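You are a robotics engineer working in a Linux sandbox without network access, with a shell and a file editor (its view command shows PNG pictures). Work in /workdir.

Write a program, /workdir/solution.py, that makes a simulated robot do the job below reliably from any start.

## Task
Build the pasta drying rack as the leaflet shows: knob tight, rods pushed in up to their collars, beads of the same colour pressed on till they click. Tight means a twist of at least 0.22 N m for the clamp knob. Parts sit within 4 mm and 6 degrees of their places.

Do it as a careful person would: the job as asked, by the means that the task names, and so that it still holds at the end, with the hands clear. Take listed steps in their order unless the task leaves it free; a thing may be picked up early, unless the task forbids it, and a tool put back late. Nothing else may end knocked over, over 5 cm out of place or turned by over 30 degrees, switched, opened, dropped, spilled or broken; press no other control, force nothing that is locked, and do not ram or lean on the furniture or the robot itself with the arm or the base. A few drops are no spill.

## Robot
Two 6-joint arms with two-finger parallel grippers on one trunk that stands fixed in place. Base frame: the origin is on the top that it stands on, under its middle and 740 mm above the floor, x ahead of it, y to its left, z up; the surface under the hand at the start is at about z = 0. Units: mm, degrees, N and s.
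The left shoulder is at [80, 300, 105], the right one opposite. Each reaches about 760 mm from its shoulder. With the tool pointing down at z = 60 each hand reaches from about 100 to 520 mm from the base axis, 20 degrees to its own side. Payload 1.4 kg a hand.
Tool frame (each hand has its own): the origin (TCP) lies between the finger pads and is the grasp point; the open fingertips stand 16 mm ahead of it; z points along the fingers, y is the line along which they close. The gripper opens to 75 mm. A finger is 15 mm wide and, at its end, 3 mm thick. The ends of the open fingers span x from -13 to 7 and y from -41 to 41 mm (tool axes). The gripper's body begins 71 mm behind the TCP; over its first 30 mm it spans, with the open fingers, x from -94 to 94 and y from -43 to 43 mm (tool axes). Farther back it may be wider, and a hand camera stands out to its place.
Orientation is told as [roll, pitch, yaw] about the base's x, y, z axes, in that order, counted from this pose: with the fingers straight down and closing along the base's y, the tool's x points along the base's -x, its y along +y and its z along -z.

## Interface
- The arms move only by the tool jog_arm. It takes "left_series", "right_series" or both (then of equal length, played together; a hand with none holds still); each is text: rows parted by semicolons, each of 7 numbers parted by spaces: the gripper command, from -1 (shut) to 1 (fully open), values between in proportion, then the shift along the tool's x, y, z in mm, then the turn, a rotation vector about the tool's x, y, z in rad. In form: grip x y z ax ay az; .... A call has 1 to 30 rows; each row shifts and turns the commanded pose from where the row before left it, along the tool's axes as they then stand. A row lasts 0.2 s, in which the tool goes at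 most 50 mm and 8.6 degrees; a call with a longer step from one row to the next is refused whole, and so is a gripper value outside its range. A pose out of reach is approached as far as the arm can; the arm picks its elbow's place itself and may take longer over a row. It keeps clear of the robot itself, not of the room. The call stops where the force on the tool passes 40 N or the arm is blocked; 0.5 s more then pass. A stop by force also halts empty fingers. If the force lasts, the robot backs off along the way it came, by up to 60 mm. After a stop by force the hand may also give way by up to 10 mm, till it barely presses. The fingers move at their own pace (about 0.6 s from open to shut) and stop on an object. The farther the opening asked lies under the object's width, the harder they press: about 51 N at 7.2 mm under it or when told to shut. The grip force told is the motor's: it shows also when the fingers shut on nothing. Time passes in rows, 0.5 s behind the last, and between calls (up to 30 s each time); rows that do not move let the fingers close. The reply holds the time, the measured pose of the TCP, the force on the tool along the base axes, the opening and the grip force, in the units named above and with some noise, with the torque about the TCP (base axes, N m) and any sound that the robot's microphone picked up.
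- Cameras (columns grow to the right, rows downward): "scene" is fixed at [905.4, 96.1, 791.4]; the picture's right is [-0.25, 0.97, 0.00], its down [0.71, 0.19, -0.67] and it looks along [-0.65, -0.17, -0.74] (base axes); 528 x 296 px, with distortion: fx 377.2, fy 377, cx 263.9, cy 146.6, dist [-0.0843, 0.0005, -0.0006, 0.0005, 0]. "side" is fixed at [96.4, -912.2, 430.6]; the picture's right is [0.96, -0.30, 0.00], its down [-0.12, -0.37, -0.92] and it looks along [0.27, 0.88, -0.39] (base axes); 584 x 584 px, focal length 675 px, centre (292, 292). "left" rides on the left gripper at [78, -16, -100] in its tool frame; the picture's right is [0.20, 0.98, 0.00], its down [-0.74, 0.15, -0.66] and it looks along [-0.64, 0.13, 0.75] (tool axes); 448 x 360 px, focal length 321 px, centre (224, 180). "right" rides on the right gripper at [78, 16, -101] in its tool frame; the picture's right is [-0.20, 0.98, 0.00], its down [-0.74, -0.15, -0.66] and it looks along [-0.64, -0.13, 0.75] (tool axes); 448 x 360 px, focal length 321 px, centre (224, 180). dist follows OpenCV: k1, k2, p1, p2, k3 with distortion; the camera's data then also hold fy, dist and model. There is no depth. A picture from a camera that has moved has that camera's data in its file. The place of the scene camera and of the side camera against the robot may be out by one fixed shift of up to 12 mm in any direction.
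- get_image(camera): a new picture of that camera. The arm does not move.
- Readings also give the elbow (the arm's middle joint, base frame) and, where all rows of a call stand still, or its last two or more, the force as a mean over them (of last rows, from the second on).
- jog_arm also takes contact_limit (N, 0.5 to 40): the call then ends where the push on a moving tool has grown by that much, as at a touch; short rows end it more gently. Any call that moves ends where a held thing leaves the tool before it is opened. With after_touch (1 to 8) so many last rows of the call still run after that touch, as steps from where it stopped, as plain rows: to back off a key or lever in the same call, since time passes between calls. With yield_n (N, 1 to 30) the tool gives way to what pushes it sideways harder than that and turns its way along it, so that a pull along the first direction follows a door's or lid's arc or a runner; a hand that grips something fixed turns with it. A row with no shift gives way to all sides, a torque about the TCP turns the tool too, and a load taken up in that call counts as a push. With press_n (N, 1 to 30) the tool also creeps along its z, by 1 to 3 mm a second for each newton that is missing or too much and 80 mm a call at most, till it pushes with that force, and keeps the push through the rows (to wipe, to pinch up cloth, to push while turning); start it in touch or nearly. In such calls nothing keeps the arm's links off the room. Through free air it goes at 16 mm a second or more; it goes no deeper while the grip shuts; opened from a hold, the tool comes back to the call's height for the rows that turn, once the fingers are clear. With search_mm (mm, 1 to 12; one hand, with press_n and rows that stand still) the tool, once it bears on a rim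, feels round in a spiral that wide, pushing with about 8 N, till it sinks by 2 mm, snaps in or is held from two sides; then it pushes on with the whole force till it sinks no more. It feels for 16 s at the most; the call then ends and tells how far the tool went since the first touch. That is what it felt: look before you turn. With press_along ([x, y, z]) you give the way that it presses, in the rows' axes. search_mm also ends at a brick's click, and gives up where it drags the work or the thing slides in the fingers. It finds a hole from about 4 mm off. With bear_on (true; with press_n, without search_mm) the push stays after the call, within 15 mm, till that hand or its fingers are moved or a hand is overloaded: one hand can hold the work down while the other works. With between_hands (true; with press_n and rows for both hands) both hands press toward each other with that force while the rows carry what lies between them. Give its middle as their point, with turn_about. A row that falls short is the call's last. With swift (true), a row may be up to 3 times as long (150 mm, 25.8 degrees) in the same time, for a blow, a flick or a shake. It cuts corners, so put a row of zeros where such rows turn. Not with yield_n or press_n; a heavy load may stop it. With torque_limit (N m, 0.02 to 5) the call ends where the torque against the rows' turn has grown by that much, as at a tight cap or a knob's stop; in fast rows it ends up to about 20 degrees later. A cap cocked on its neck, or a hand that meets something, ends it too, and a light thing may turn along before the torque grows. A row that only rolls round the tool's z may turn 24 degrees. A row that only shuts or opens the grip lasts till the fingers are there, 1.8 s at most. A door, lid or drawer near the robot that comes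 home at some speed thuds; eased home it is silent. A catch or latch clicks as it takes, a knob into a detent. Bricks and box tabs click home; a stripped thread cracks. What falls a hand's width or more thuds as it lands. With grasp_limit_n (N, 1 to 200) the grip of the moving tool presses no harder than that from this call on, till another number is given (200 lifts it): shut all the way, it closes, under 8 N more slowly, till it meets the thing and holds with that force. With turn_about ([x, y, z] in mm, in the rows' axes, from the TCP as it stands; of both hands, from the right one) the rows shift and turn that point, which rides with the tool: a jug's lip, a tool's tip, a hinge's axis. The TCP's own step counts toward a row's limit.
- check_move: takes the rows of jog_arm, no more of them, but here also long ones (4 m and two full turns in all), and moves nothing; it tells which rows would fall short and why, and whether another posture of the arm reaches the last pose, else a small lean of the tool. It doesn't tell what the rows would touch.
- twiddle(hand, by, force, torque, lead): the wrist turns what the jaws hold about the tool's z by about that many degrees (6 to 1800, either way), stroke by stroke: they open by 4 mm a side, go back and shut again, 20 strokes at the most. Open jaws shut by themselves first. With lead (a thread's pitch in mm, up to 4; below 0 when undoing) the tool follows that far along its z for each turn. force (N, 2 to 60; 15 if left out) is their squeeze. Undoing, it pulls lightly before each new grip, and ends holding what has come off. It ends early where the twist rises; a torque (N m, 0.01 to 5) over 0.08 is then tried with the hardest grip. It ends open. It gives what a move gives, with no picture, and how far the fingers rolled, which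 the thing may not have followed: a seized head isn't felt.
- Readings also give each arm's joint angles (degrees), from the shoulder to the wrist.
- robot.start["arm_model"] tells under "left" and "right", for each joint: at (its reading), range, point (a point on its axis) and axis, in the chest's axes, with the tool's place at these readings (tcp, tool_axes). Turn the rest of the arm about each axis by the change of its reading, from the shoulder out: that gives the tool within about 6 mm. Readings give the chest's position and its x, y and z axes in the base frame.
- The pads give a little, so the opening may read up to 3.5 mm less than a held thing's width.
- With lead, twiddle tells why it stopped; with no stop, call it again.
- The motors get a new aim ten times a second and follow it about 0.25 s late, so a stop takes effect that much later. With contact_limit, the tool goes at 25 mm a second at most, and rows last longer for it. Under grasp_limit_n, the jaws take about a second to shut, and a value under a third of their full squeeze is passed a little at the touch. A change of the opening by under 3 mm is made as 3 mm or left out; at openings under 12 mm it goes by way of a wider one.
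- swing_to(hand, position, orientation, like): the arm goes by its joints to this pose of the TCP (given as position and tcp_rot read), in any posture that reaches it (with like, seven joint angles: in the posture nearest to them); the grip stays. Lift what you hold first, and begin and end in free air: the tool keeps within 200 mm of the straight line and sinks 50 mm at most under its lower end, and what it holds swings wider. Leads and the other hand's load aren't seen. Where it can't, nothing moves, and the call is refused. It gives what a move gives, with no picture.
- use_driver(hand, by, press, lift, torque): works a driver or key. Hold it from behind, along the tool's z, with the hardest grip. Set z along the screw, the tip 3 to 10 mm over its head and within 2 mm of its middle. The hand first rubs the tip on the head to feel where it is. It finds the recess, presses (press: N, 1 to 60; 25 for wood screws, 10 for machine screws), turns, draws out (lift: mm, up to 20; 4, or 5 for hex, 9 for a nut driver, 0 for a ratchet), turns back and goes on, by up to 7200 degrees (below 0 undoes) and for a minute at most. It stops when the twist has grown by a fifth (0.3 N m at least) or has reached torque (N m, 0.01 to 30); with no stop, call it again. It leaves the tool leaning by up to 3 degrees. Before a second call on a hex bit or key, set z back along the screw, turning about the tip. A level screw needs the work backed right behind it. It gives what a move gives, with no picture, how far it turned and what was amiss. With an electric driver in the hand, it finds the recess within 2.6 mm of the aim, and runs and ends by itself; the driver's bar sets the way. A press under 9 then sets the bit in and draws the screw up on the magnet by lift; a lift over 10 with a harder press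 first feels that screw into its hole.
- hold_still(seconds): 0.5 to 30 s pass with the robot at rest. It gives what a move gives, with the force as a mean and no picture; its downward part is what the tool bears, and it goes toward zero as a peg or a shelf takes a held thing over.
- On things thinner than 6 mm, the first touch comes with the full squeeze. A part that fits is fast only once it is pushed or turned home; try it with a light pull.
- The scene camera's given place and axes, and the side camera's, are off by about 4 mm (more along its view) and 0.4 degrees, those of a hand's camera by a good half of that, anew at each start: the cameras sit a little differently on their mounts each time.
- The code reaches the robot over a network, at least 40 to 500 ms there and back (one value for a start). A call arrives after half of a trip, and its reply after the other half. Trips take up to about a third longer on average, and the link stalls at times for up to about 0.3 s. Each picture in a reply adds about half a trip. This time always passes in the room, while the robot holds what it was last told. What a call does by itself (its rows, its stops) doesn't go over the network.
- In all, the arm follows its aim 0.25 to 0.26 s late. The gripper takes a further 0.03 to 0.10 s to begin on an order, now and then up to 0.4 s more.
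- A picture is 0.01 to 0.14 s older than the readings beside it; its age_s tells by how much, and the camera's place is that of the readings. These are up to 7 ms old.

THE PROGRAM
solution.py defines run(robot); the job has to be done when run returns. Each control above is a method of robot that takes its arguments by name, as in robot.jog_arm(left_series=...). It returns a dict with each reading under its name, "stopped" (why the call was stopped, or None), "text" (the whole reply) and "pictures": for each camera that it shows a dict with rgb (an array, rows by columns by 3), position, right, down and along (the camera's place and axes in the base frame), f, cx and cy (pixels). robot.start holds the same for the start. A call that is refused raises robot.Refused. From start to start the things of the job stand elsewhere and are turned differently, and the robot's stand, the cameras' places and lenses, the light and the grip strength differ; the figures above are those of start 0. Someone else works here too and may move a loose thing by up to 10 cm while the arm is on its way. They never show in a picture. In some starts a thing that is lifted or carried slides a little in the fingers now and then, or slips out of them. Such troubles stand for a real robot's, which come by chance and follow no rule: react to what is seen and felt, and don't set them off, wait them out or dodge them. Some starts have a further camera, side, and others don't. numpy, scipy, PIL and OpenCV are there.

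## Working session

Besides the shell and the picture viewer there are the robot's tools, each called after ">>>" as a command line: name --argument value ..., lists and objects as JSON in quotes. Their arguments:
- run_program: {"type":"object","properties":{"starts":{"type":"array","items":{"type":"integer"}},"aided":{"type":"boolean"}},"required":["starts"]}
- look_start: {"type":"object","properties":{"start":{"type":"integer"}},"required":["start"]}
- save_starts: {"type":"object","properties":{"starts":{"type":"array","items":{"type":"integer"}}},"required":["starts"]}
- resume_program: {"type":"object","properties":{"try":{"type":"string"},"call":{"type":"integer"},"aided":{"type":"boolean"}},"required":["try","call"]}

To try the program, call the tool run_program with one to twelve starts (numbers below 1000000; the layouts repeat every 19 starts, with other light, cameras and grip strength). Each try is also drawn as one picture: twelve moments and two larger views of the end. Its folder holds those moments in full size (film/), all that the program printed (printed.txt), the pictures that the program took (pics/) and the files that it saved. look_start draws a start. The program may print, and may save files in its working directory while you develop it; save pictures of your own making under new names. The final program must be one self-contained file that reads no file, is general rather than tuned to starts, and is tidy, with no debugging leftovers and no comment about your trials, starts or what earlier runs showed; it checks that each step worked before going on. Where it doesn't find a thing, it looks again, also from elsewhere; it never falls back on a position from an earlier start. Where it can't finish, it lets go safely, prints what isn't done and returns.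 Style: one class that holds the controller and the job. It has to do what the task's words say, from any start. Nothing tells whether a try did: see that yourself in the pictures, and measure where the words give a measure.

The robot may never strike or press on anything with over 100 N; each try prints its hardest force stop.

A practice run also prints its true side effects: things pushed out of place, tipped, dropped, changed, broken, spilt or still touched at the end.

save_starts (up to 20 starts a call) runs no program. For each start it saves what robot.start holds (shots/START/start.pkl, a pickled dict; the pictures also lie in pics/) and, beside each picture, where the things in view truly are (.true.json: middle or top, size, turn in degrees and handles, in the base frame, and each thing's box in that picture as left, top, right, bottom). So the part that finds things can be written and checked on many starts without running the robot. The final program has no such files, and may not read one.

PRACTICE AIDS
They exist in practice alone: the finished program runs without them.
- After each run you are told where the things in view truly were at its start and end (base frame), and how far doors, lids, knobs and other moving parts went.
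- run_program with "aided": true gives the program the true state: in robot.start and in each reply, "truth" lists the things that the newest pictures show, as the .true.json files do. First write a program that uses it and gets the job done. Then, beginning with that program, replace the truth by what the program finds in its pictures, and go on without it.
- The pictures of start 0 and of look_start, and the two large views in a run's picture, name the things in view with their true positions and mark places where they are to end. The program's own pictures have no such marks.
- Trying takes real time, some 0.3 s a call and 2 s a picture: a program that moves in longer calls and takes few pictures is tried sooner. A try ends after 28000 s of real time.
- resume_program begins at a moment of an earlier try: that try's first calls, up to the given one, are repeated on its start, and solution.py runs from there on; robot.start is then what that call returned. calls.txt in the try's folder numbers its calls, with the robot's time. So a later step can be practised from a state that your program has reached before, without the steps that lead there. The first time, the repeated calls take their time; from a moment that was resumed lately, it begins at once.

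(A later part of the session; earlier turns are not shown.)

View /workdir/v/a.png

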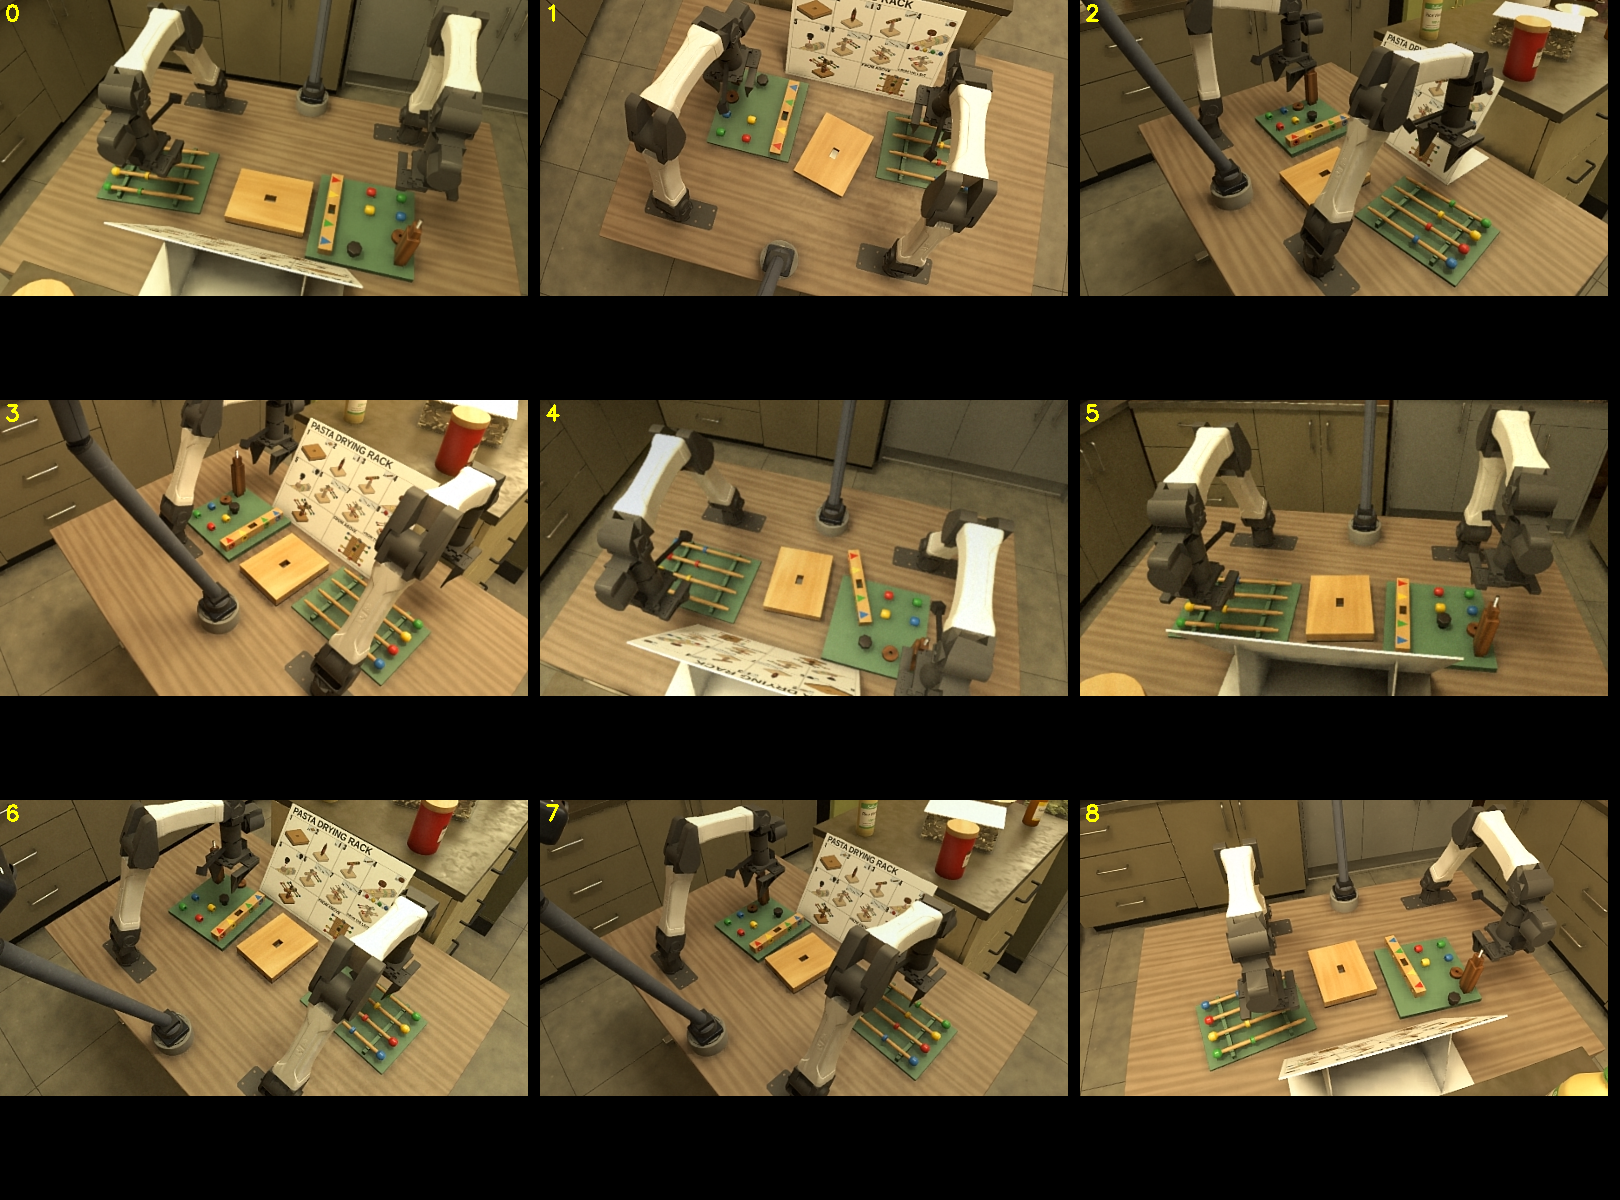

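View /workdir/v/b.png

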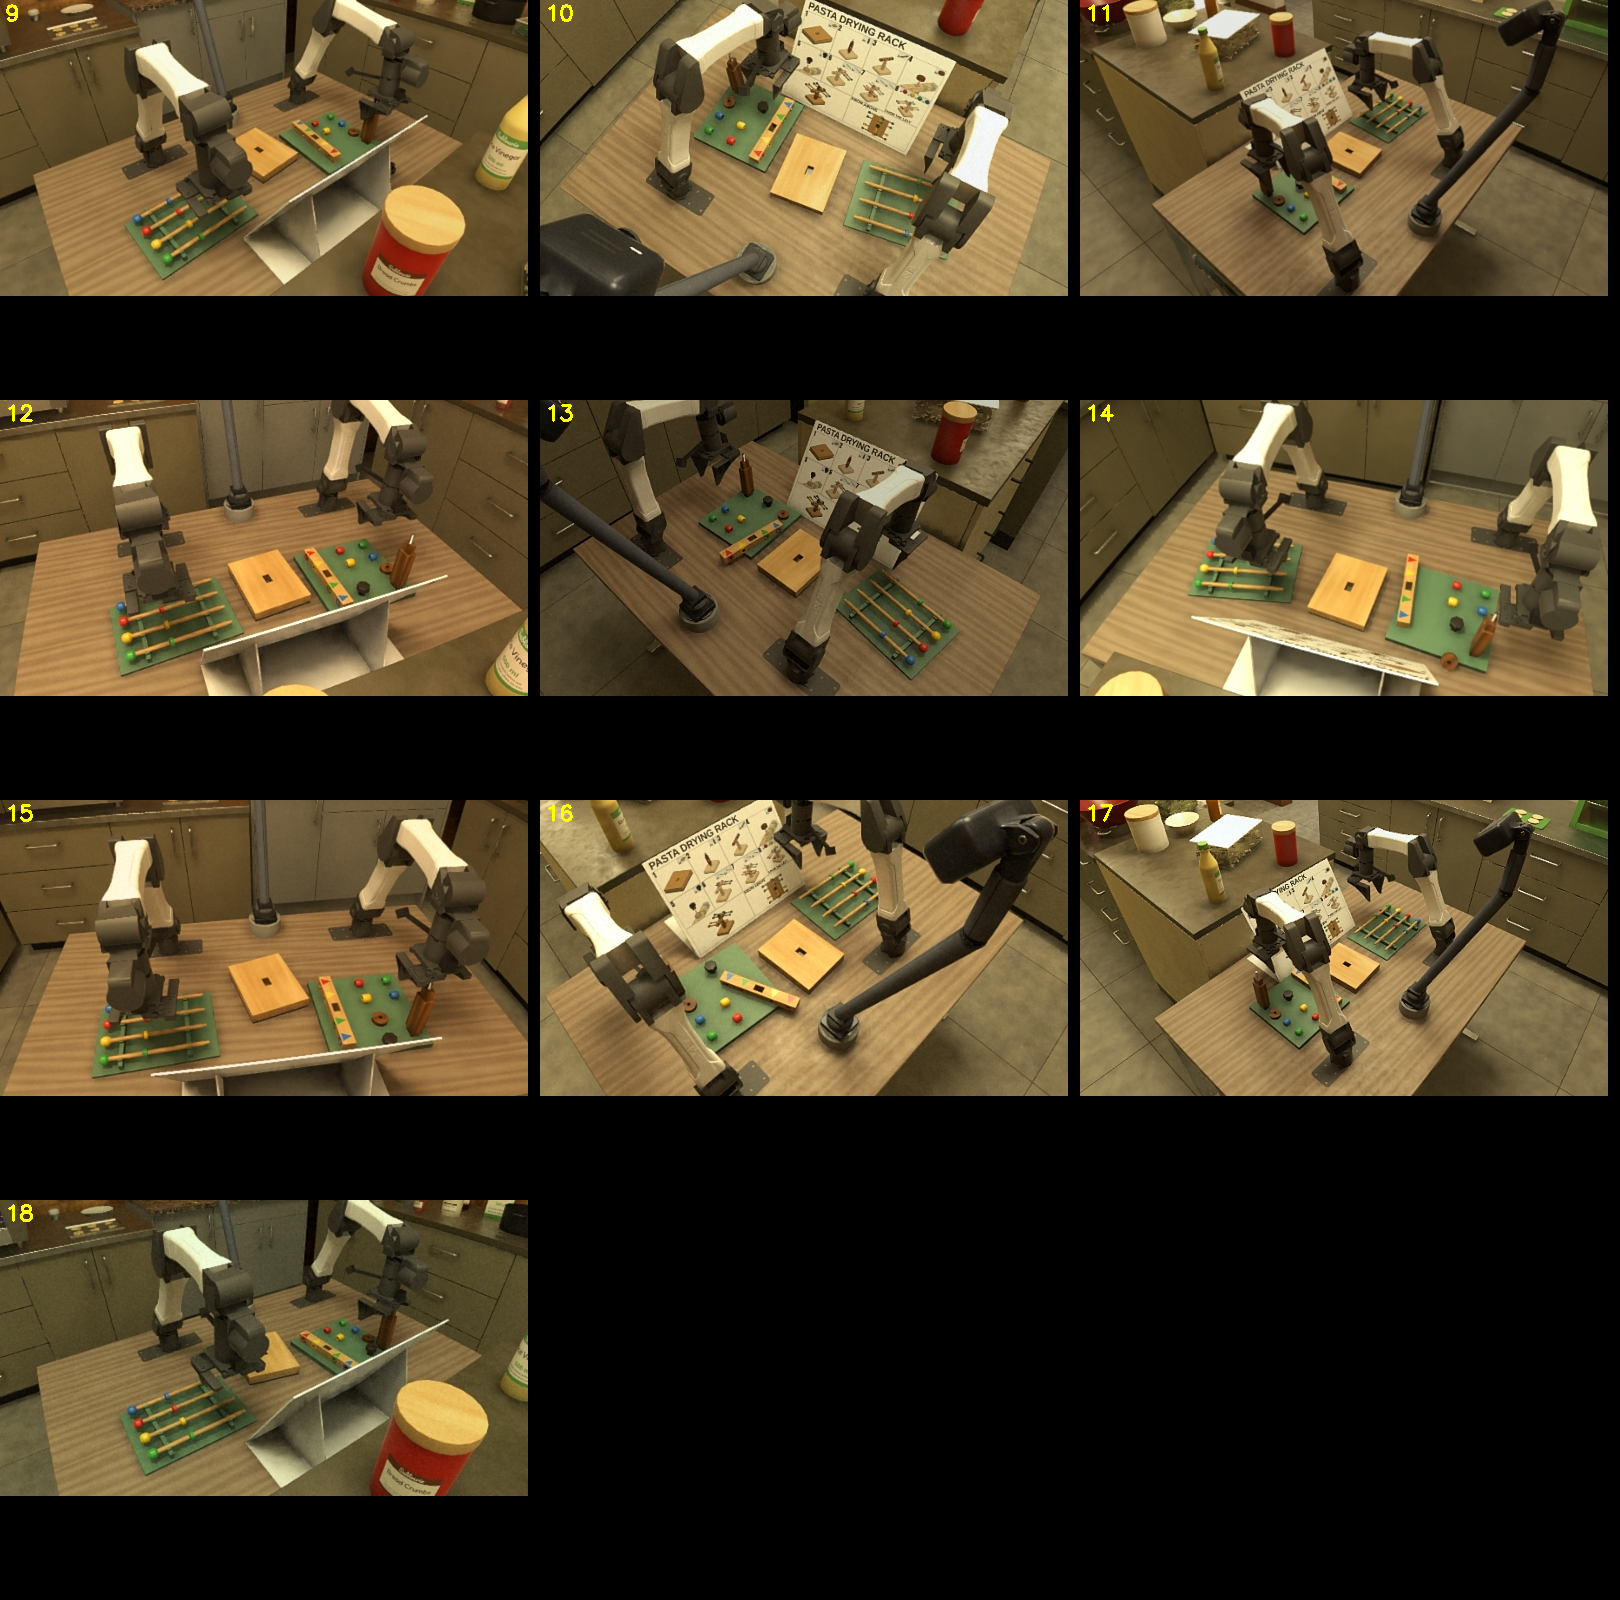

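```bash
cd /workdir; cat > lib.py <<'E'
import pickle,json,cv2,numpy as np,glob
def load(s):
    d=pickle.load(open(f'/workdir/shots/{s}/start.pkl','rb'))
    T={}
    for f in glob.glob(f'/workdir/shots/{s}/pics/*.true.json'):
        for t in json.load(open(f))['things']: T[t['name']]=t
    return d,T
E
python3 -c "
from lib import *
for s in range(19):
    d,T=load(s)
    def g(n):
        t=T.get(n)
        return '(%4d %4d %4d)'%(t['centre'][0],t['centre'][1],t['yaw']) if t else 'none'
    print('%2d'%s,'side' in d['pictures'],'base',g('pasta rack base'),'hold',g('pasta rack parts holder'),'beam',g('pasta rack beam'),'disc',g('clamp disc'),'knob',g('clamp knob'),'post',g('pasta rack post'),'rods',g('rod holder'),'leaf',g('pasta drying rack leaflet'), len(T))
print(set(n for s in range(19) for n in load(s)[1]))
print(set((n,tuple(t['size'])) for s in range(19) for n,t in load(s)[1].items()))
"
```

```text
 0 True base ( 394  -35    1) hold ( 395  195  -90) beam ( 395  115  -90) disc ( 420  280  -90) knob ( 484  178  113) post ( 475  280  -90) rods ( 379 -344  -85) leaf ( 615  -40  -90) 16
 1 True base ( 310  -75 -105) hold ( 379  163  -90) beam ( 379   83  -90) disc ( 404  247  -90) knob ( 469  172  -70) post ( 459  247  -90) rods ( 378 -341  -89) leaf ( 615  -90  -90) 16
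 2 True base ( 220  -96  -91) hold ( 324  161  -91) beam ( 322   81  -91) disc ( 351  245  -91) knob ( 346  151   -2) post ( 406  244  -91) rods ( 321 -365  -82) leaf ( 561  -96  -90) 16
 3 True base ( 222    3  -91) hold ( 245  245  -90) beam ( 245  165  -90) disc ( 270  330  -90) knob ( 259  269 -164) post ( 325  330  -90) rods ( 252 -234  -90) leaf ( 465   10  -90) 16
 4 True base ( 232  -33  -86) hold ( 295  195  -90) beam ( 206  123  -70) disc ( 363  233  171) knob ( 357  168  104) post ( 375  280  -90) rods ( 288 -300  -91) leaf ( 515  -40  -90) 16
 5 True base ( 312  -37  -83) hold ( 332  192  -90) beam ( 332  112  -90) disc ( 358  276  -90) knob ( 349  204  -55) post ( 413  276  -90) rods ( 340 -284  -88) leaf ( 565  -40  -90) 16
 6 True base ( 387   -1  -93) hold ( 379  240  -86) beam ( 385  160  -86) disc ( 491  264  158) knob ( 396  239  -30) post ( 452  331  -86) rods ( 393 -306  -93) leaf ( 617   -1  -91) 16
 7 True base ( 365   19  -96) hold ( 382  244  -89) beam ( 384  164  -89) disc ( 405  329  -89) knob ( 449  236   77) post ( 460  330  -89) rods ( 398 -308  -91) leaf ( 615   10  -90) 16
 8 True base ( 304  -96  -88) hold ( 374  139  -92) beam ( 338   83   93) disc ( 402  223  -92) knob ( 487  166  122) post ( 457  221  -92) rods ( 380 -357  -81) leaf ( 615  -90  -90) 16
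 9 True base ( 246  -32   97) hold ( 331  198  -92) beam ( 316  139   83) disc ( 360  282  -92) knob ( 542  236   85) post ( 415  279  -92) rods ( 343 -322  -86) leaf ( 565  -40  -90) 16
10 True base ( 278   11  -81) hold ( 332  245  -87) beam ( 337  165  -87) disc ( 352  331  -87) knob ( 382  228 -102) post ( 407  335  -87) rods ( 323 -257  -79) leaf ( 565   10  -90) 16
11 True base ( 370  -91  -85) hold ( 371  147  -90) beam ( 371   67  -90) disc ( 397  232  -90) knob ( 389  142   39) post ( 452  232  -91) rods ( 393 -389  -93) leaf ( 615  -90  -90) 16
12 True base ( 348  -32  -86) hold ( 395  195  -90) beam ( 395  115  -90) disc ( 417  291   14) knob ( 468  179  144) post ( 475  280  -90) rods ( 383 -283  -86) leaf ( 615  -40  -90) 16
13 True base ( 305  -79  -90) hold ( 340  162  -88) beam ( 266   73  -99) disc ( 417   85   97) knob ( 423  159  -71) post ( 418  250  -88) rods ( 332 -397  -99) leaf ( 565  -90  -90) 16
14 True base ( 371 -100  -96) hold ( 372  151  -96) beam ( 335   48  -87) disc ( 501  173   12) knob ( 411  177   -4) post ( 461  227  -96) rods ( 375 -393  -79) leaf ( 615  -90  -90) 16
15 True base ( 273  -34  104) hold ( 395  195  -90) beam ( 395  115  -90) disc ( 431  216  147) knob ( 504  207  156) post ( 475  280  -90) rods ( 379 -313  -85) leaf ( 615  -40  -90) 16
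16 True base ( 222  -88  -86) hold ( 276  146  -95) beam ( 210   74  -67) disc ( 308  229  -95) knob ( 353  122  -25) post ( 363  224  -95) rods ( 288 -343  -92) leaf ( 515  -90  -90) 16
17 True base ( 284   12  -87) hold ( 295  245  -90) beam ( 295  165  -90) disc ( 320  330  -90) knob ( 336  255   18) post ( 375  330  -90) rods ( 297 -260  -90) leaf ( 515   10  -90) 16
18 True base ( 284  -92   76) hold ( 379  150  -87) beam ( 384   70  -87) disc ( 400  236  -87) knob ( 456  182 -176) post ( 454  239  -87) rods ( 379 -380  -90) leaf ( 615  -90  -90) 16
{'pasta rack base', 'blue drying rod', 'red drying rod', 'yellow drying rod', 'pasta rack beam', 'rod holder', 'clamp disc', 'red end bead', 'green drying rod', 'pasta rack parts holder', 'green end bead', 'pasta rack post', 'blue end bead', 'pasta drying rack leaflet', 'clamp knob', 'yellow end bead'}
{('yellow drying rod', (22.0, 22.0, 240.0)), ('yellow end bead', (20.0, 20.0, 22.0)), ('red end bead', (20.0, 20.0, 22.0)), ('blue drying rod', (22.0, 22.0, 240.0)), ('blue end bead', (20.0, 20.0, 22.0)), ('pasta rack post', (26.0, 36.0, 181.0)), ('pasta rack parts holder', (240.0, 240.0, 18.0)), ('rod holder', (280.0, 200.0, 30.0)), ('pasta drying rack leaflet', (420.0, 193.0, 265.0)), ('pasta rack beam', (30.0, 216.0, 26.0)), ('green drying rod', (22.0, 22.0, 240.0)), ('pasta rack base', (150.0, 190.0, 30.0)), ('green end bead', (20.0, 20.0, 22.0)), ('red drying rod', (22.0, 22.0, 240.0)), ('clamp knob', (34.0, 34.0, 30.0)), ('clamp disc', (38.0, 36.0, 12.0))}
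```

>>> look_start --start 3

```text
time: 0.0
left_position: [397.3, 296.8, 115.9]
left_tcp_rot: [-0.3, 0.9, -0.3]
left_force: [0.6, 0.4, 0.1]
left_moment: [-0.02, -0.05, -0.01]
left_finger_gap: 74.9
left_finger_force: 0.0
left_joint angles: [0.4, 25.4, 0.0, 75.7, 79.8, 89.7, 0.1]
left_elbow: [193.1, 299.0, 344.1]
right_position: [397.8, -296.9, 122.2]
right_tcp_rot: [0.2, 1.3, 0.0]
right_force: [-0.7, 0.5, 0.5]
right_moment: [-0.03, 0.03, 0.0]
right_finger_gap: 74.9
right_finger_force: 0.1
right_joint angles: [0.4, 25.9, 0.0, 73.6, 81.8, 89.8, 0.4]
right_elbow: [195.0, -298.9, 342.0]
chest position: [0.1, -0.1, 105.0]
chest axes: [[1.0, 0.0, 0.0], [0.0, 1.0, 0.0], [0.0, 0.0, 1.0]]
pictures: runs/002_start3/pics/000_scene.png, runs/002_start3/pics/000_right.png, runs/002_start3/pics/000_left.png, runs/002_start3/pics/000_side.png
```

```bash
cd /workdir; python3 -c "
from lib import *
ims=[]
for s in [1,3,6,10,16,13]:
    d,T=load(s)
    ims.append(d['pictures']['side']['rgb'][:,:,::-1])
    print(s,d['pictures']['side']['position'])
cv2.imwrite('v/a.png',np.vstack([np.hstack(ims[:3]),np.hstack(ims[3:])]))
"
```

```text
1 [-540.9  781.   410.4]
3 [-409.8 1023.3  503.5]
6 [773.6 666.  449.7]
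10 [-312.7 -634.5  456.1]
16 [ 288.1 1073.4  628.3]
13 [-294.8 1020.9  386. ]
```

View /workdir/v/a.png

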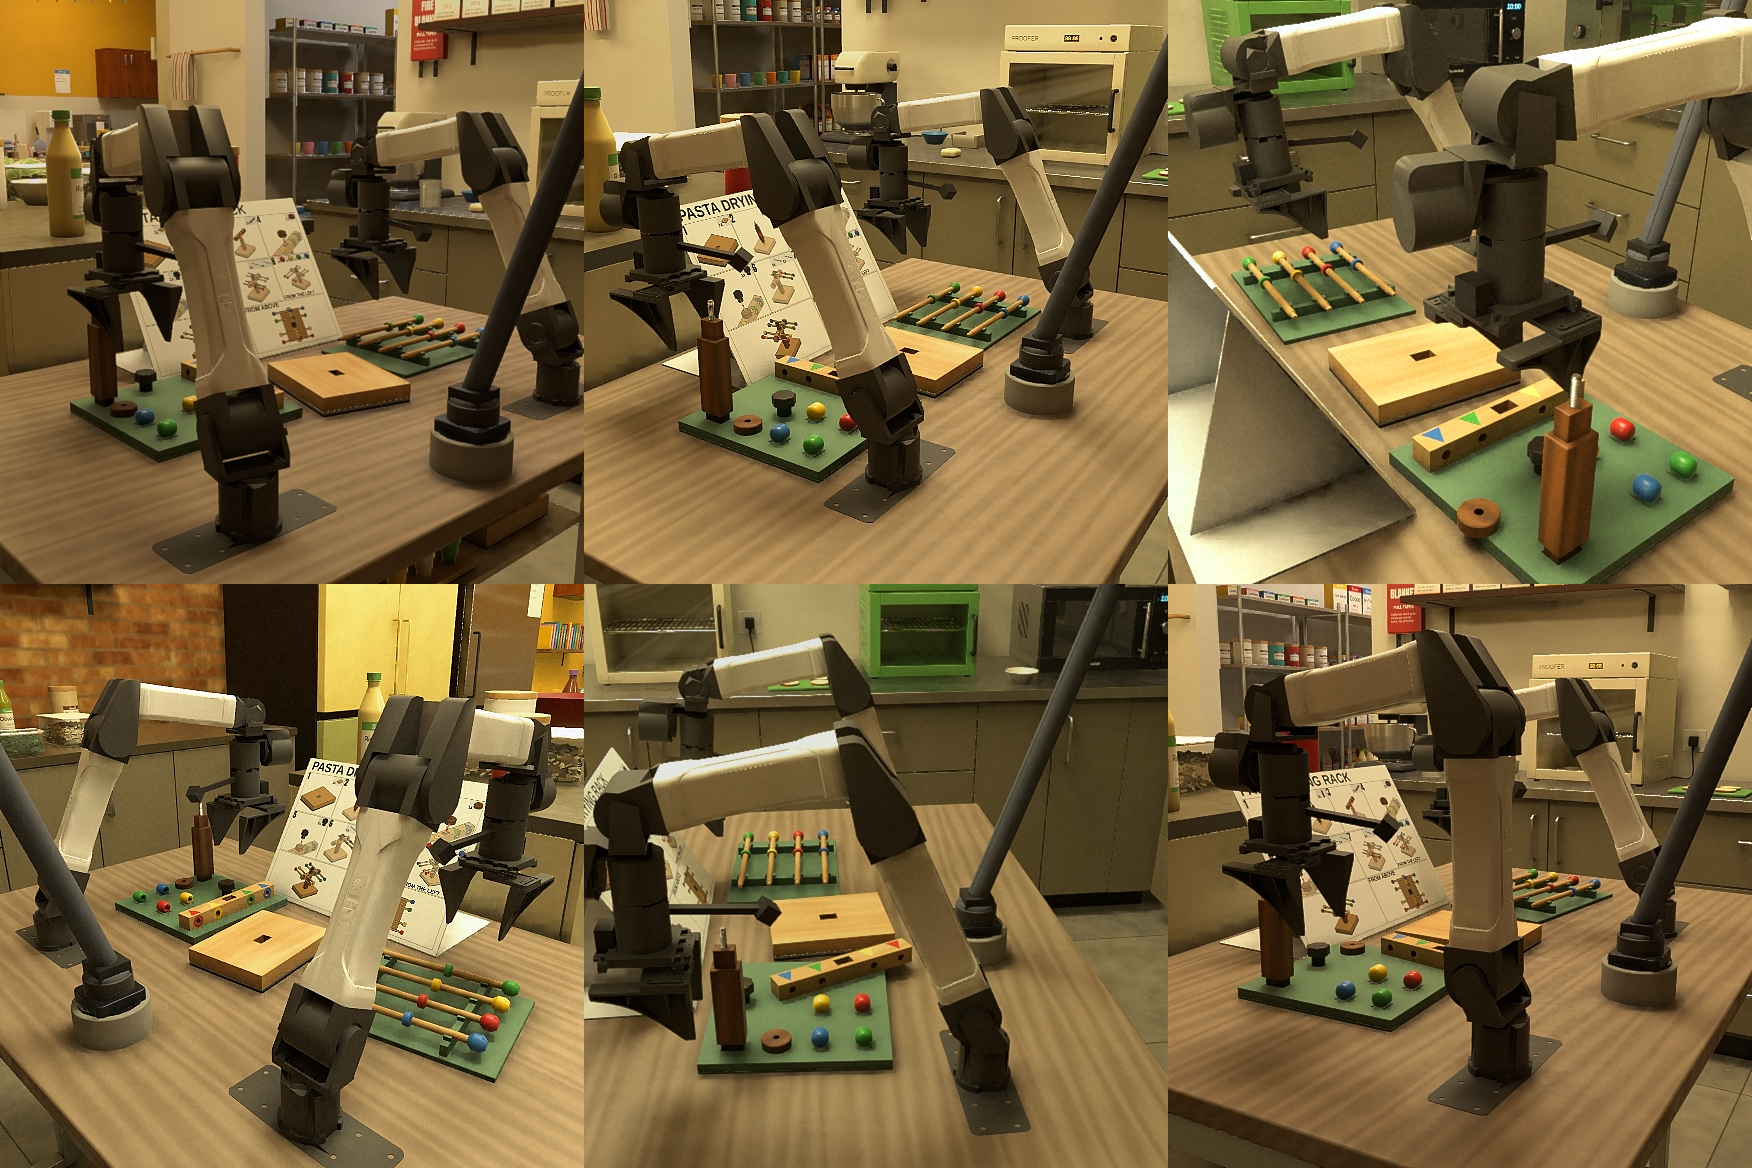

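View /workdir/runs/002_start3/pics/000_scene.png

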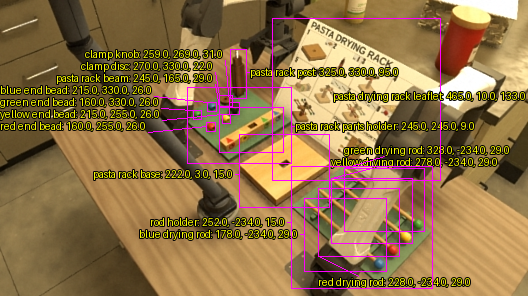

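```bash
cd /workdir; cat > solution.py <<'E'
import numpy as np, pickle, time
from scipy.spatial.transform import Rotation as Rot
R0=np.diag([-1.,1,-1])
def rpy(r,p,y): return Rot.from_euler('xyz',[r,p,y],degrees=True).as_matrix()@R0
class C:
    def __init__(s,robot):
        s.r=robot; s.last=robot.start; s.grip={'left':1,'right':1}; s.log=[robot.start]
        s.cmd={h:s.pose(h) for h in ('left','right')}
    def pose(s,h): return np.array(s.last[h+'_position']),rpy(*s.last[h+'_tcp_rot'])
    def go(s,h,p,R,step=30,**kw):
        p0,R0_=s.cmd[h]; p=np.array(p,float)
        rv=Rot.from_matrix(R0_.T@R).as_rotvec()
        n=int(max(1,np.ceil(np.linalg.norm(p-p0)/step),np.ceil(np.linalg.norm(rv)/0.12)))
        rows=[];Rc=R0_
        for i in range(n):
            d=Rc.T@(p-p0)/n
            rows.append(' '.join('%.5f'%v for v in [s.grip[h],*d,*(rv/n)]))
            Rc=Rc@Rot.from_rotvec(rv/n).as_matrix()
        s.last=s.r.jog_arm(**{h+'_series':';'.join(rows)},**kw); s.log.append(s.last)
        s.cmd[h]=(p,R)
        q,Q=s.pose(h)
        print(h,'cmd',p,'err',np.round(q-p,1),np.round(np.degrees(Rot.from_matrix(Q@R.T).as_rotvec()),1),s.last['stopped'],s.last['time'],list(s.last['pictures']),s.last[h+'_force'],s.last[h+'_joint angles'])
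    def pic(s,c):
        r=s.r.get_image(camera=c); s.log.append(r); return r
def run(robot):
    c=C(robot)
    c.go('left',[300,280,260],rpy(0,0,0))
    print(c.last['text']); print(c.last.keys())
    r=c.pic('left'); print(r['text']); print(r.keys())
    c.go('left',[370,-10,200],rpy(0,-30,-10)); c.pic('left')
    c.go('left',[480,90,190],rpy(0,-35,-10)); c.pic('left')
    c.go('left',[500,-10,190],rpy(0,-35,-10)); c.pic('left')
    c.go('left',[480,90,110],rpy(0,-35,-10)); c.pic('left')
    c.go('left',[480,-10,110],rpy(0,-35,-10)); c.pic('left')
    c.go('left',[350,100,200],rpy(0,0,0)); c.pic('left')
    c.go('left',[300,280,260],rpy(0,0,0))
    c.go('right',[480,-170,190],rpy(0,-35,10)); c.pic('right')
    c.go('right',[480,-80,190],rpy(0,-35,10)); c.pic('right')
    c.go('right',[480,-170,110],rpy(0,-35,10)); c.pic('right')
    c.go('right',[480,-80,110],rpy(0,-35,10)); c.pic('right')
    c.go('right',[480,-170,50],rpy(0,-35,10)); c.pic('right')
    c.go('right',[480,-170,150],rpy(0,-35,10));
    print(robot.check_move(right_series='1 0 0 -50 0 0 0;1 0 0 -900 0 0 0')['text'])
    pickle.dump(c.log,open('log.pkl','wb'))
E
```

```text
(no output)
```

>>> run_program --starts '[0]' --aided true

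```text
start 0: the program ran to its end; ended at 29 s after 27 calls; force stops 0; side effects: none; picture: runs/003_start0/film.png
truly, at the start (base frame, mm): pasta rack base middle [394.0, -35.0, 15.0], turned 1.0 degrees; pasta rack post middle [475.0, 280.0, 95.0], turned -90.0 degrees; pasta rack beam middle [395.0, 115.0, 29.0], turned -90.0 degrees; clamp disc middle [420.0, 280.0, 22.0], turned -90.0 degrees; red drying rod middle [355.0, -346.0, 29.0], turned 5.0 degrees; yellow drying rod middle [405.0, -342.0, 29.0], turned 5.0 degrees; green drying rod middle [455.0, -337.0, 29.0], turned 5.0 degrees; blue drying rod middle [305.0, -351.0, 29.0], turned 5.0 degrees; clamp knob middle [484.0, 178.0, 31.0], turned 113.0 degrees; red end bead middle [310.0, 205.0, 26.0], turned 160.0 degrees; yellow end bead middle [365.0, 205.0, 26.0], turned 160.0 degrees; green end bead middle [310.0, 280.0, 26.0], turned 160.0 degrees; blue end bead middle [365.0, 280.0, 26.0], turned 160.0 degrees; rod holder middle [379.0, -344.0, 15.0], turned -85.0 degrees; pasta rack parts holder middle [395.0, 195.0, 9.0], turned -90.0 degrees; pasta drying rack leaflet middle [615.0, -40.0, 133.0], turned -90.0 degrees
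truly, at the end (base frame, mm): pasta rack base middle [390.0, -33.0, 15.0], turned 2.0 degrees; pasta rack post middle [475.0, 280.0, 95.0], turned -90.0 degrees; pasta rack beam middle [393.0, 132.0, 29.0], turned -72.0 degrees; clamp disc middle [420.0, 280.0, 22.0], turned -90.0 degrees; red drying rod middle [355.0, -346.0, 29.0], turned 5.0 degrees; yellow drying rod middle [405.0, -342.0, 29.0], turned 5.0 degrees; green drying rod middle [455.0, -337.0, 29.0], turned 5.0 degrees; blue drying rod middle [305.0, -351.0, 29.0], turned 5.0 degrees; clamp knob middle [480.0, 194.0, 31.0], turned 116.0 degrees; red end bead middle [310.0, 205.0, 26.0], turned 160.0 degrees; yellow end bead middle [365.0, 205.0, 26.0], turned 160.0 degrees; green end bead middle [310.0, 280.0, 26.0], turned 160.0 degrees; blue end bead middle [365.0, 280.0, 26.0], turned 160.0 degrees; pasta drying rack leaflet middle [615.0, -40.0, 133.0], turned -90.0 degrees; pasta rack parts holder middle [395.0, 195.0, 9.0], turned -90.0 degrees; rod holder middle [379.0, -344.0, 15.0], turned -85.0 degrees
me', 'left_position', 'left_tcp_rot', 'left_force', 'left_moment', 'left_finger_gap', 'left_finger_force', 'left_joint angles', 'left_elbow', 'left hand out of reach, approached as far as the arm can', 'right_position', 'right_tcp_rot', 'right_force', 'right_moment', 'right_finger_gap', 'right_finger_force', 'right_joint angles', 'right_elbow', "left joints allow a turn about the tool's z of", 'chest position', 'chest axes', 'truth', 'pictures'])
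taken
dict_keys(['stopped', 'text', 'taken', 'truth', 'pictures'])
left cmd [370. -10. 200.] err [  2.3  11.8 -79. ] [-0.2  0.3 -0.1] None 4.7 [] [-0.5, 2.3, -0.5] [47.1, 20.4, 0.0, 82.9, 52.1, 107.2, 33.3]
left cmd [480.  90. 190.] err [  1.9  10.3 -83.2] [-0.   0.3  0. ] None 6.8 [] [-2.2, 2.4, 0.0] [27.5, 21.9, 0.0, 86.4, 38.3, 99.8, 14.6]
left cmd [500. -10. 190.] err [  3.5  10.8 -79.6] [-0.5 -0.1 -0.1] None 8.7 [] [-6.0, 5.3, -2.5] [36.7, 40.0, 0.0, 57.6, 50.0, 104.6, 22.5]
left cmd [480.  90. 110.] err [ 10.9   4.1 -68.8] [-1.2 -2.1 -0.3] None 10.8 [] [4.6, -2.8, 1.1] [27.7, 25.1, 0.0, 98.1, 20.5, 99.8, 14.4]
left cmd [480. -10. 110.] err [  7.4  20.9 -76.7] [ 1.7 -0.4  0.9] None 12.8 [] [-3.1, 2.6, -0.2] [37.7, 37.5, 0.0, 79.2, 32.2, 107.2, 23.2]
left cmd [350. 100. 200.] err [  3.9   9.7 -83.7] [ 0.4  0.2 -0.3] None 15.3 [] [2.3, -1.6, -0.7] [29.5, 26.5, 0.0, 73.8, 80.1, 90.3, 29.2]
left cmd [300. 280. 260.] err [  7.7  10.8 -82.6] [ 0.5 -0.4  0. ] None 17.8 [] [1.9, -1.3, 1.4] [2.1, 5.0, 0.0, 87.3, 87.3, 90.5, 2.0]
right cmd [ 480. -170.  190.] err [ 0.7  0.1 -1. ] [-0.2  0.4  0.2] None 19.8 [] [3.9, 0.7, 2.9] [18.3, 16.4, 0.0, 75.1, 54.2, 94.8, 6.6]
right cmd [480. -80. 190.] err [-0.1  1.2 -0.4] [-0.1 -0.1  0.1] None 21.5 [] [-4.9, -3.6, -4.2] [30.3, 25.8, 0.0, 61.9, 58.9, 101.5, 16.6]
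right cmd [ 480. -170.  110.] err [-0.4  0.8 -2.3] [-0.3  0.4 -0.1] None 23.6 [] [4.8, 2.5, 1.4] [18.6, 15.3, 0.0, 95.1, 35.3, 95.1, 7.0]
right cmd [480. -80. 110.] err [ 0.3 -1.   0.6] [-0.1 -0.1  0.1] None 25.3 [] [-4.4, -1.8, -2.4] [30.0, 23.4, 0.0, 83.5, 39.7, 101.3, 16.4]
right cmd [ 480. -170.   50.] err [-0.4  1.7 -0.7] [-0.3  0.4 -0.1] None 27.2 [] [2.9, 0.1, -0.6] [18.7, 18.2, 0.0, 104.8, 22.7, 95.2, 7.1]
right cmd [ 480. -170.  150.] err [-0.3 -0.3 -4.6] [-0.3  0.3 -0.1] None 29.1 [] [-1.4, -0.1, -2.1] [18.4, 14.9, 0.0, 87.0, 43.7, 95.0, 6.8]
right hand would fall short: row 2 (row 2: joint 4 at its end (1 is at the shoulder); short by 731.0 mm and 0.0 degrees; no clear posture reaches the last pose from here)
```

```bash
cd /workdir/runs/003_start0; ls . pics film; head -c 3000 printed.txt; cat calls.txt | head -40
```

```text
.:
calls.txt
film
film.png
log.pkl
pics
printed.txt
solution.py

film:
00_0s.png
01_7s.png
02_7s.png
03_13s.png
04_13s.png
05_18s.png
06_18s.png
07_24s.png
08_24s.png
09_29s.png
10_29s.png
11_29s.png

pics:
000_left.json
000_left.png
000_right.json
000_right.png
000_scene.json
000_scene.png
000_side.json
000_side.png
002_left.json
002_left.png
004_left.json
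004_left.png
007_left.json
007_left.png
009_left.json
009_left.png
011_left.json
011_left.png
014_left.json
014_left.png
016_left.json
016_left.png
020_right.json
020_right.png
022_right.json
022_right.png
025_right.json
025_right.png
027_right.json
027_right.png
029_right.json
029_right.png
left cmd [300. 280. 260.] err [  3.5  10.4 -82.7] [-0.2 -0.3 -0. ] None 1.3 [] [-0.6, 0.4, -0.3] [1.8, 4.2, 0.0, 88.2, 87.3, 89.8, 1.8]
time: 1.3
left_position: [303.5, 290.4, 177.3]
left_tcp_rot: [-0.2, -0.3, 0.0]
left_force: [-0.6, 0.4, -0.3]
left_moment: [-0.01, -0.04, -0.01]
left_finger_gap: 75.0
left_finger_force: 0.1
left_joint angles: [1.8, 4.2, 0.0, 88.2, 87.3, 89.8, 1.8]
left_elbow: [98.9, 299.0, 368.1]
left hand out of reach, approached as far as the arm can: row 3 (row 3: joint 4 at its end (1 is at the shoulder); short by 25.0 mm and 0.0 degrees)
right_position: [398.0, -296.6, 121.8]
right_tcp_rot: [0.3, 1.2, 0.0]
right_force: [0.2, 0.6, 0.5]
right_moment: [0.01, -0.02, 0.01]
right_finger_gap: 75.0
right_finger_force: 0.0
right_joint angles: [0.4, 26.0, 0.0, 73.6, 81.7, 89.7, 0.4]
right_elbow: [196.0, -298.9, 342.0]
left joints allow a turn about the tool's z of: [120.0, -110.0]
chest position: [0.1, 0.1, 105.0]
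chest axes: [[1.0, 0.0, 0.0], [0.0, 1.0, 0.0], [0.0, 0.0, 1.0]]
dict_keys(['stopped', 'text', 'time', 'left_position', 'left_tcp_rot', 'left_force', 'left_moment', 'left_finger_gap', 'left_finger_force', 'left_joint angles', 'left_elbow', 'left hand out of reach, approached as far as the arm can', 'right_position', 'right_tcp_rot', 'right_force', 'right_moment', 'right_finger_gap', 'right_finger_force', 'right_joint angles', 'right_elbow', "left joints allow a turn about the tool's z of", 'chest position', 'chest axes', 'truth', 'pictures'])
taken
dict_keys(['stopped', 'text', 'taken', 'truth', 'pictures'])
left cmd [370. -10. 200.] err [  2.3  11.8 -79. ] [-0.2  0.3 -0.1] None 4.7 [] [-0.5, 2.3, -0.5] [47.1, 20.4, 0.0, 82.9, 52.1, 107.2, 33.3]
left cmd [480.  90. 190.] err [  1.9  10.3 -83.2] [-0.   0.3  0. ] None 6.8 [] [-2.2, 2.4, 0.0] [27.5, 21.9, 0.0, 86.4, 38.3, 99.8, 14.6]
left cmd [500. -10. 190.] err [  3.5  10.8 -79.6] [-0.5 -0.1 -0.1] None 8.7 [] [-6.0, 5.3, -2.5] [36.7, 40.0, 0.0, 57.6, 50.0, 104.6, 22.5]
left cmd [480.  90. 110.] err [ 10.9   4.1 -68.8] [-1.2 -2.1 -0.3] None 10.8 [] [4.6, -2.8, 1.1] [27.7, 25.1, 0.0, 98.1, 20.5, 99.8, 14.4]
left cmd [480. -10. 110.] err [  7.4  20.9 -76.7] [ 1.7 -0.4  0.9] None 12.8 [] [-3.1, 2.6, -0.2] [37.7, 37.5, 0.0, 79.2, 32.2, 107.2, 23.2]
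left cmd [350. 100. 200.] err [  3.9   9.7 -83.7] [ 0.4  0.2 -0.3] None 15.3 [] [2.3, -1.6, -0.7] [29.5, 26.5, 0.0, 73.8, 80.1, 90.3, 29.2]
left cmd [300. 280. 260.] err [  7.7  10.8 -82.6] [ 0.5 -0.4  0. ] None 17.8 [] [1.9, -1.3, 1.4] [2.1, 5.0, 0.0, 87.3, 87.3, 90.5, 2.0]
right cmd [ 480. -170.  190.] err [ 0.7  0.1 -1. ] [-0.2  0.4  0.2] None 19.8 [] [3.9, 0.7, 2.9] [18.3, 16.4, 0.0, 75.1, 54.2, 94.8, 6.6]
right cmd [480. -80. 190.] err [-0.1  1.2 -0.4] [-0.1 -0.1  0.1] None 21.5 [] [-4.9, -3.6, -4.2] [30.3, 25.8, 0.0, 61.9, 58.9, 101.5, 16.6]
right cmd [ 480. -170.  110.] err [-0.4  0.8 -2.3] [-0.3  0.4 -0.1] None 23.6 [] [4.8, 2.5, 1.4] [18.6, 15.3, 0.0, 95.1, 35.3, 95.1, 7.0]
right cmd [480. -80. 110.] err [ 0.3 -1.   0.6] [-0.1 -01 1.3 s jog_arm
2 1.5 s get_image
3 4.7 s jog_arm
4 4.9 s get_image
5 6.8 s jog_arm
6 7.0 s get_image
7 8.7 s jog_arm
8 8.9 s get_image
9 10.8 s jog_arm
10 11.0 s get_image
11 12.8 s jog_arm
12 13.0 s get_image
13 15.3 s jog_arm
14 15.5 s get_image
15 17.8 s jog_arm
16 19.8 s jog_arm
17 20.0 s get_image
18 21.5 s jog_arm
19 21.7 s get_image
20 23.6 s jog_arm
21 23.9 s get_image
22 25.3 s jog_arm
23 25.6 s get_image
24 27.2 s jog_arm
25 27.5 s get_image
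26 29.1 s jog_arm
27 29.4 s check_move
```

```bash
cd /workdir; cat > mont.py <<'E'
import sys,cv2,numpy as np,os
def mont(files,out,cols=3,scale=1.0):
    ims=[]
    for f in files:
        im=cv2.imread(f) if isinstance(f,str) else f
        im=cv2.resize(im,None,fx=scale,fy=scale,interpolation=cv2.INTER_CUBIC)
        if isinstance(f,str): cv2.putText(im,os.path.basename(f)[:-4],(4,16),0,0.55,(0,255,255),1)
        ims.append(im)
    h=max(i.shape[0] for i in ims); w=max(i.shape[1] for i in ims)
    rows=(len(ims)+cols-1)//cols
    M=np.zeros((rows*h,cols*w,3),np.uint8)
    for k,im in enumerate(ims): M[(k//cols)*h:(k//cols)*h+im.shape[0],(k%cols)*w:(k%cols)*w+im.shape[1]]=im
    cv2.imwrite(out,M)
if __name__=='__main__':
    mont(sys.argv[3:],'/workdir/v/a.png',int(sys.argv[1]),float(sys.argv[2]))
E
cd runs/003_start0/pics; python3 /workdir/mont.py 4 1 00[2-9]*.png 01*.png 02*.png
```

```text
(no output)
```

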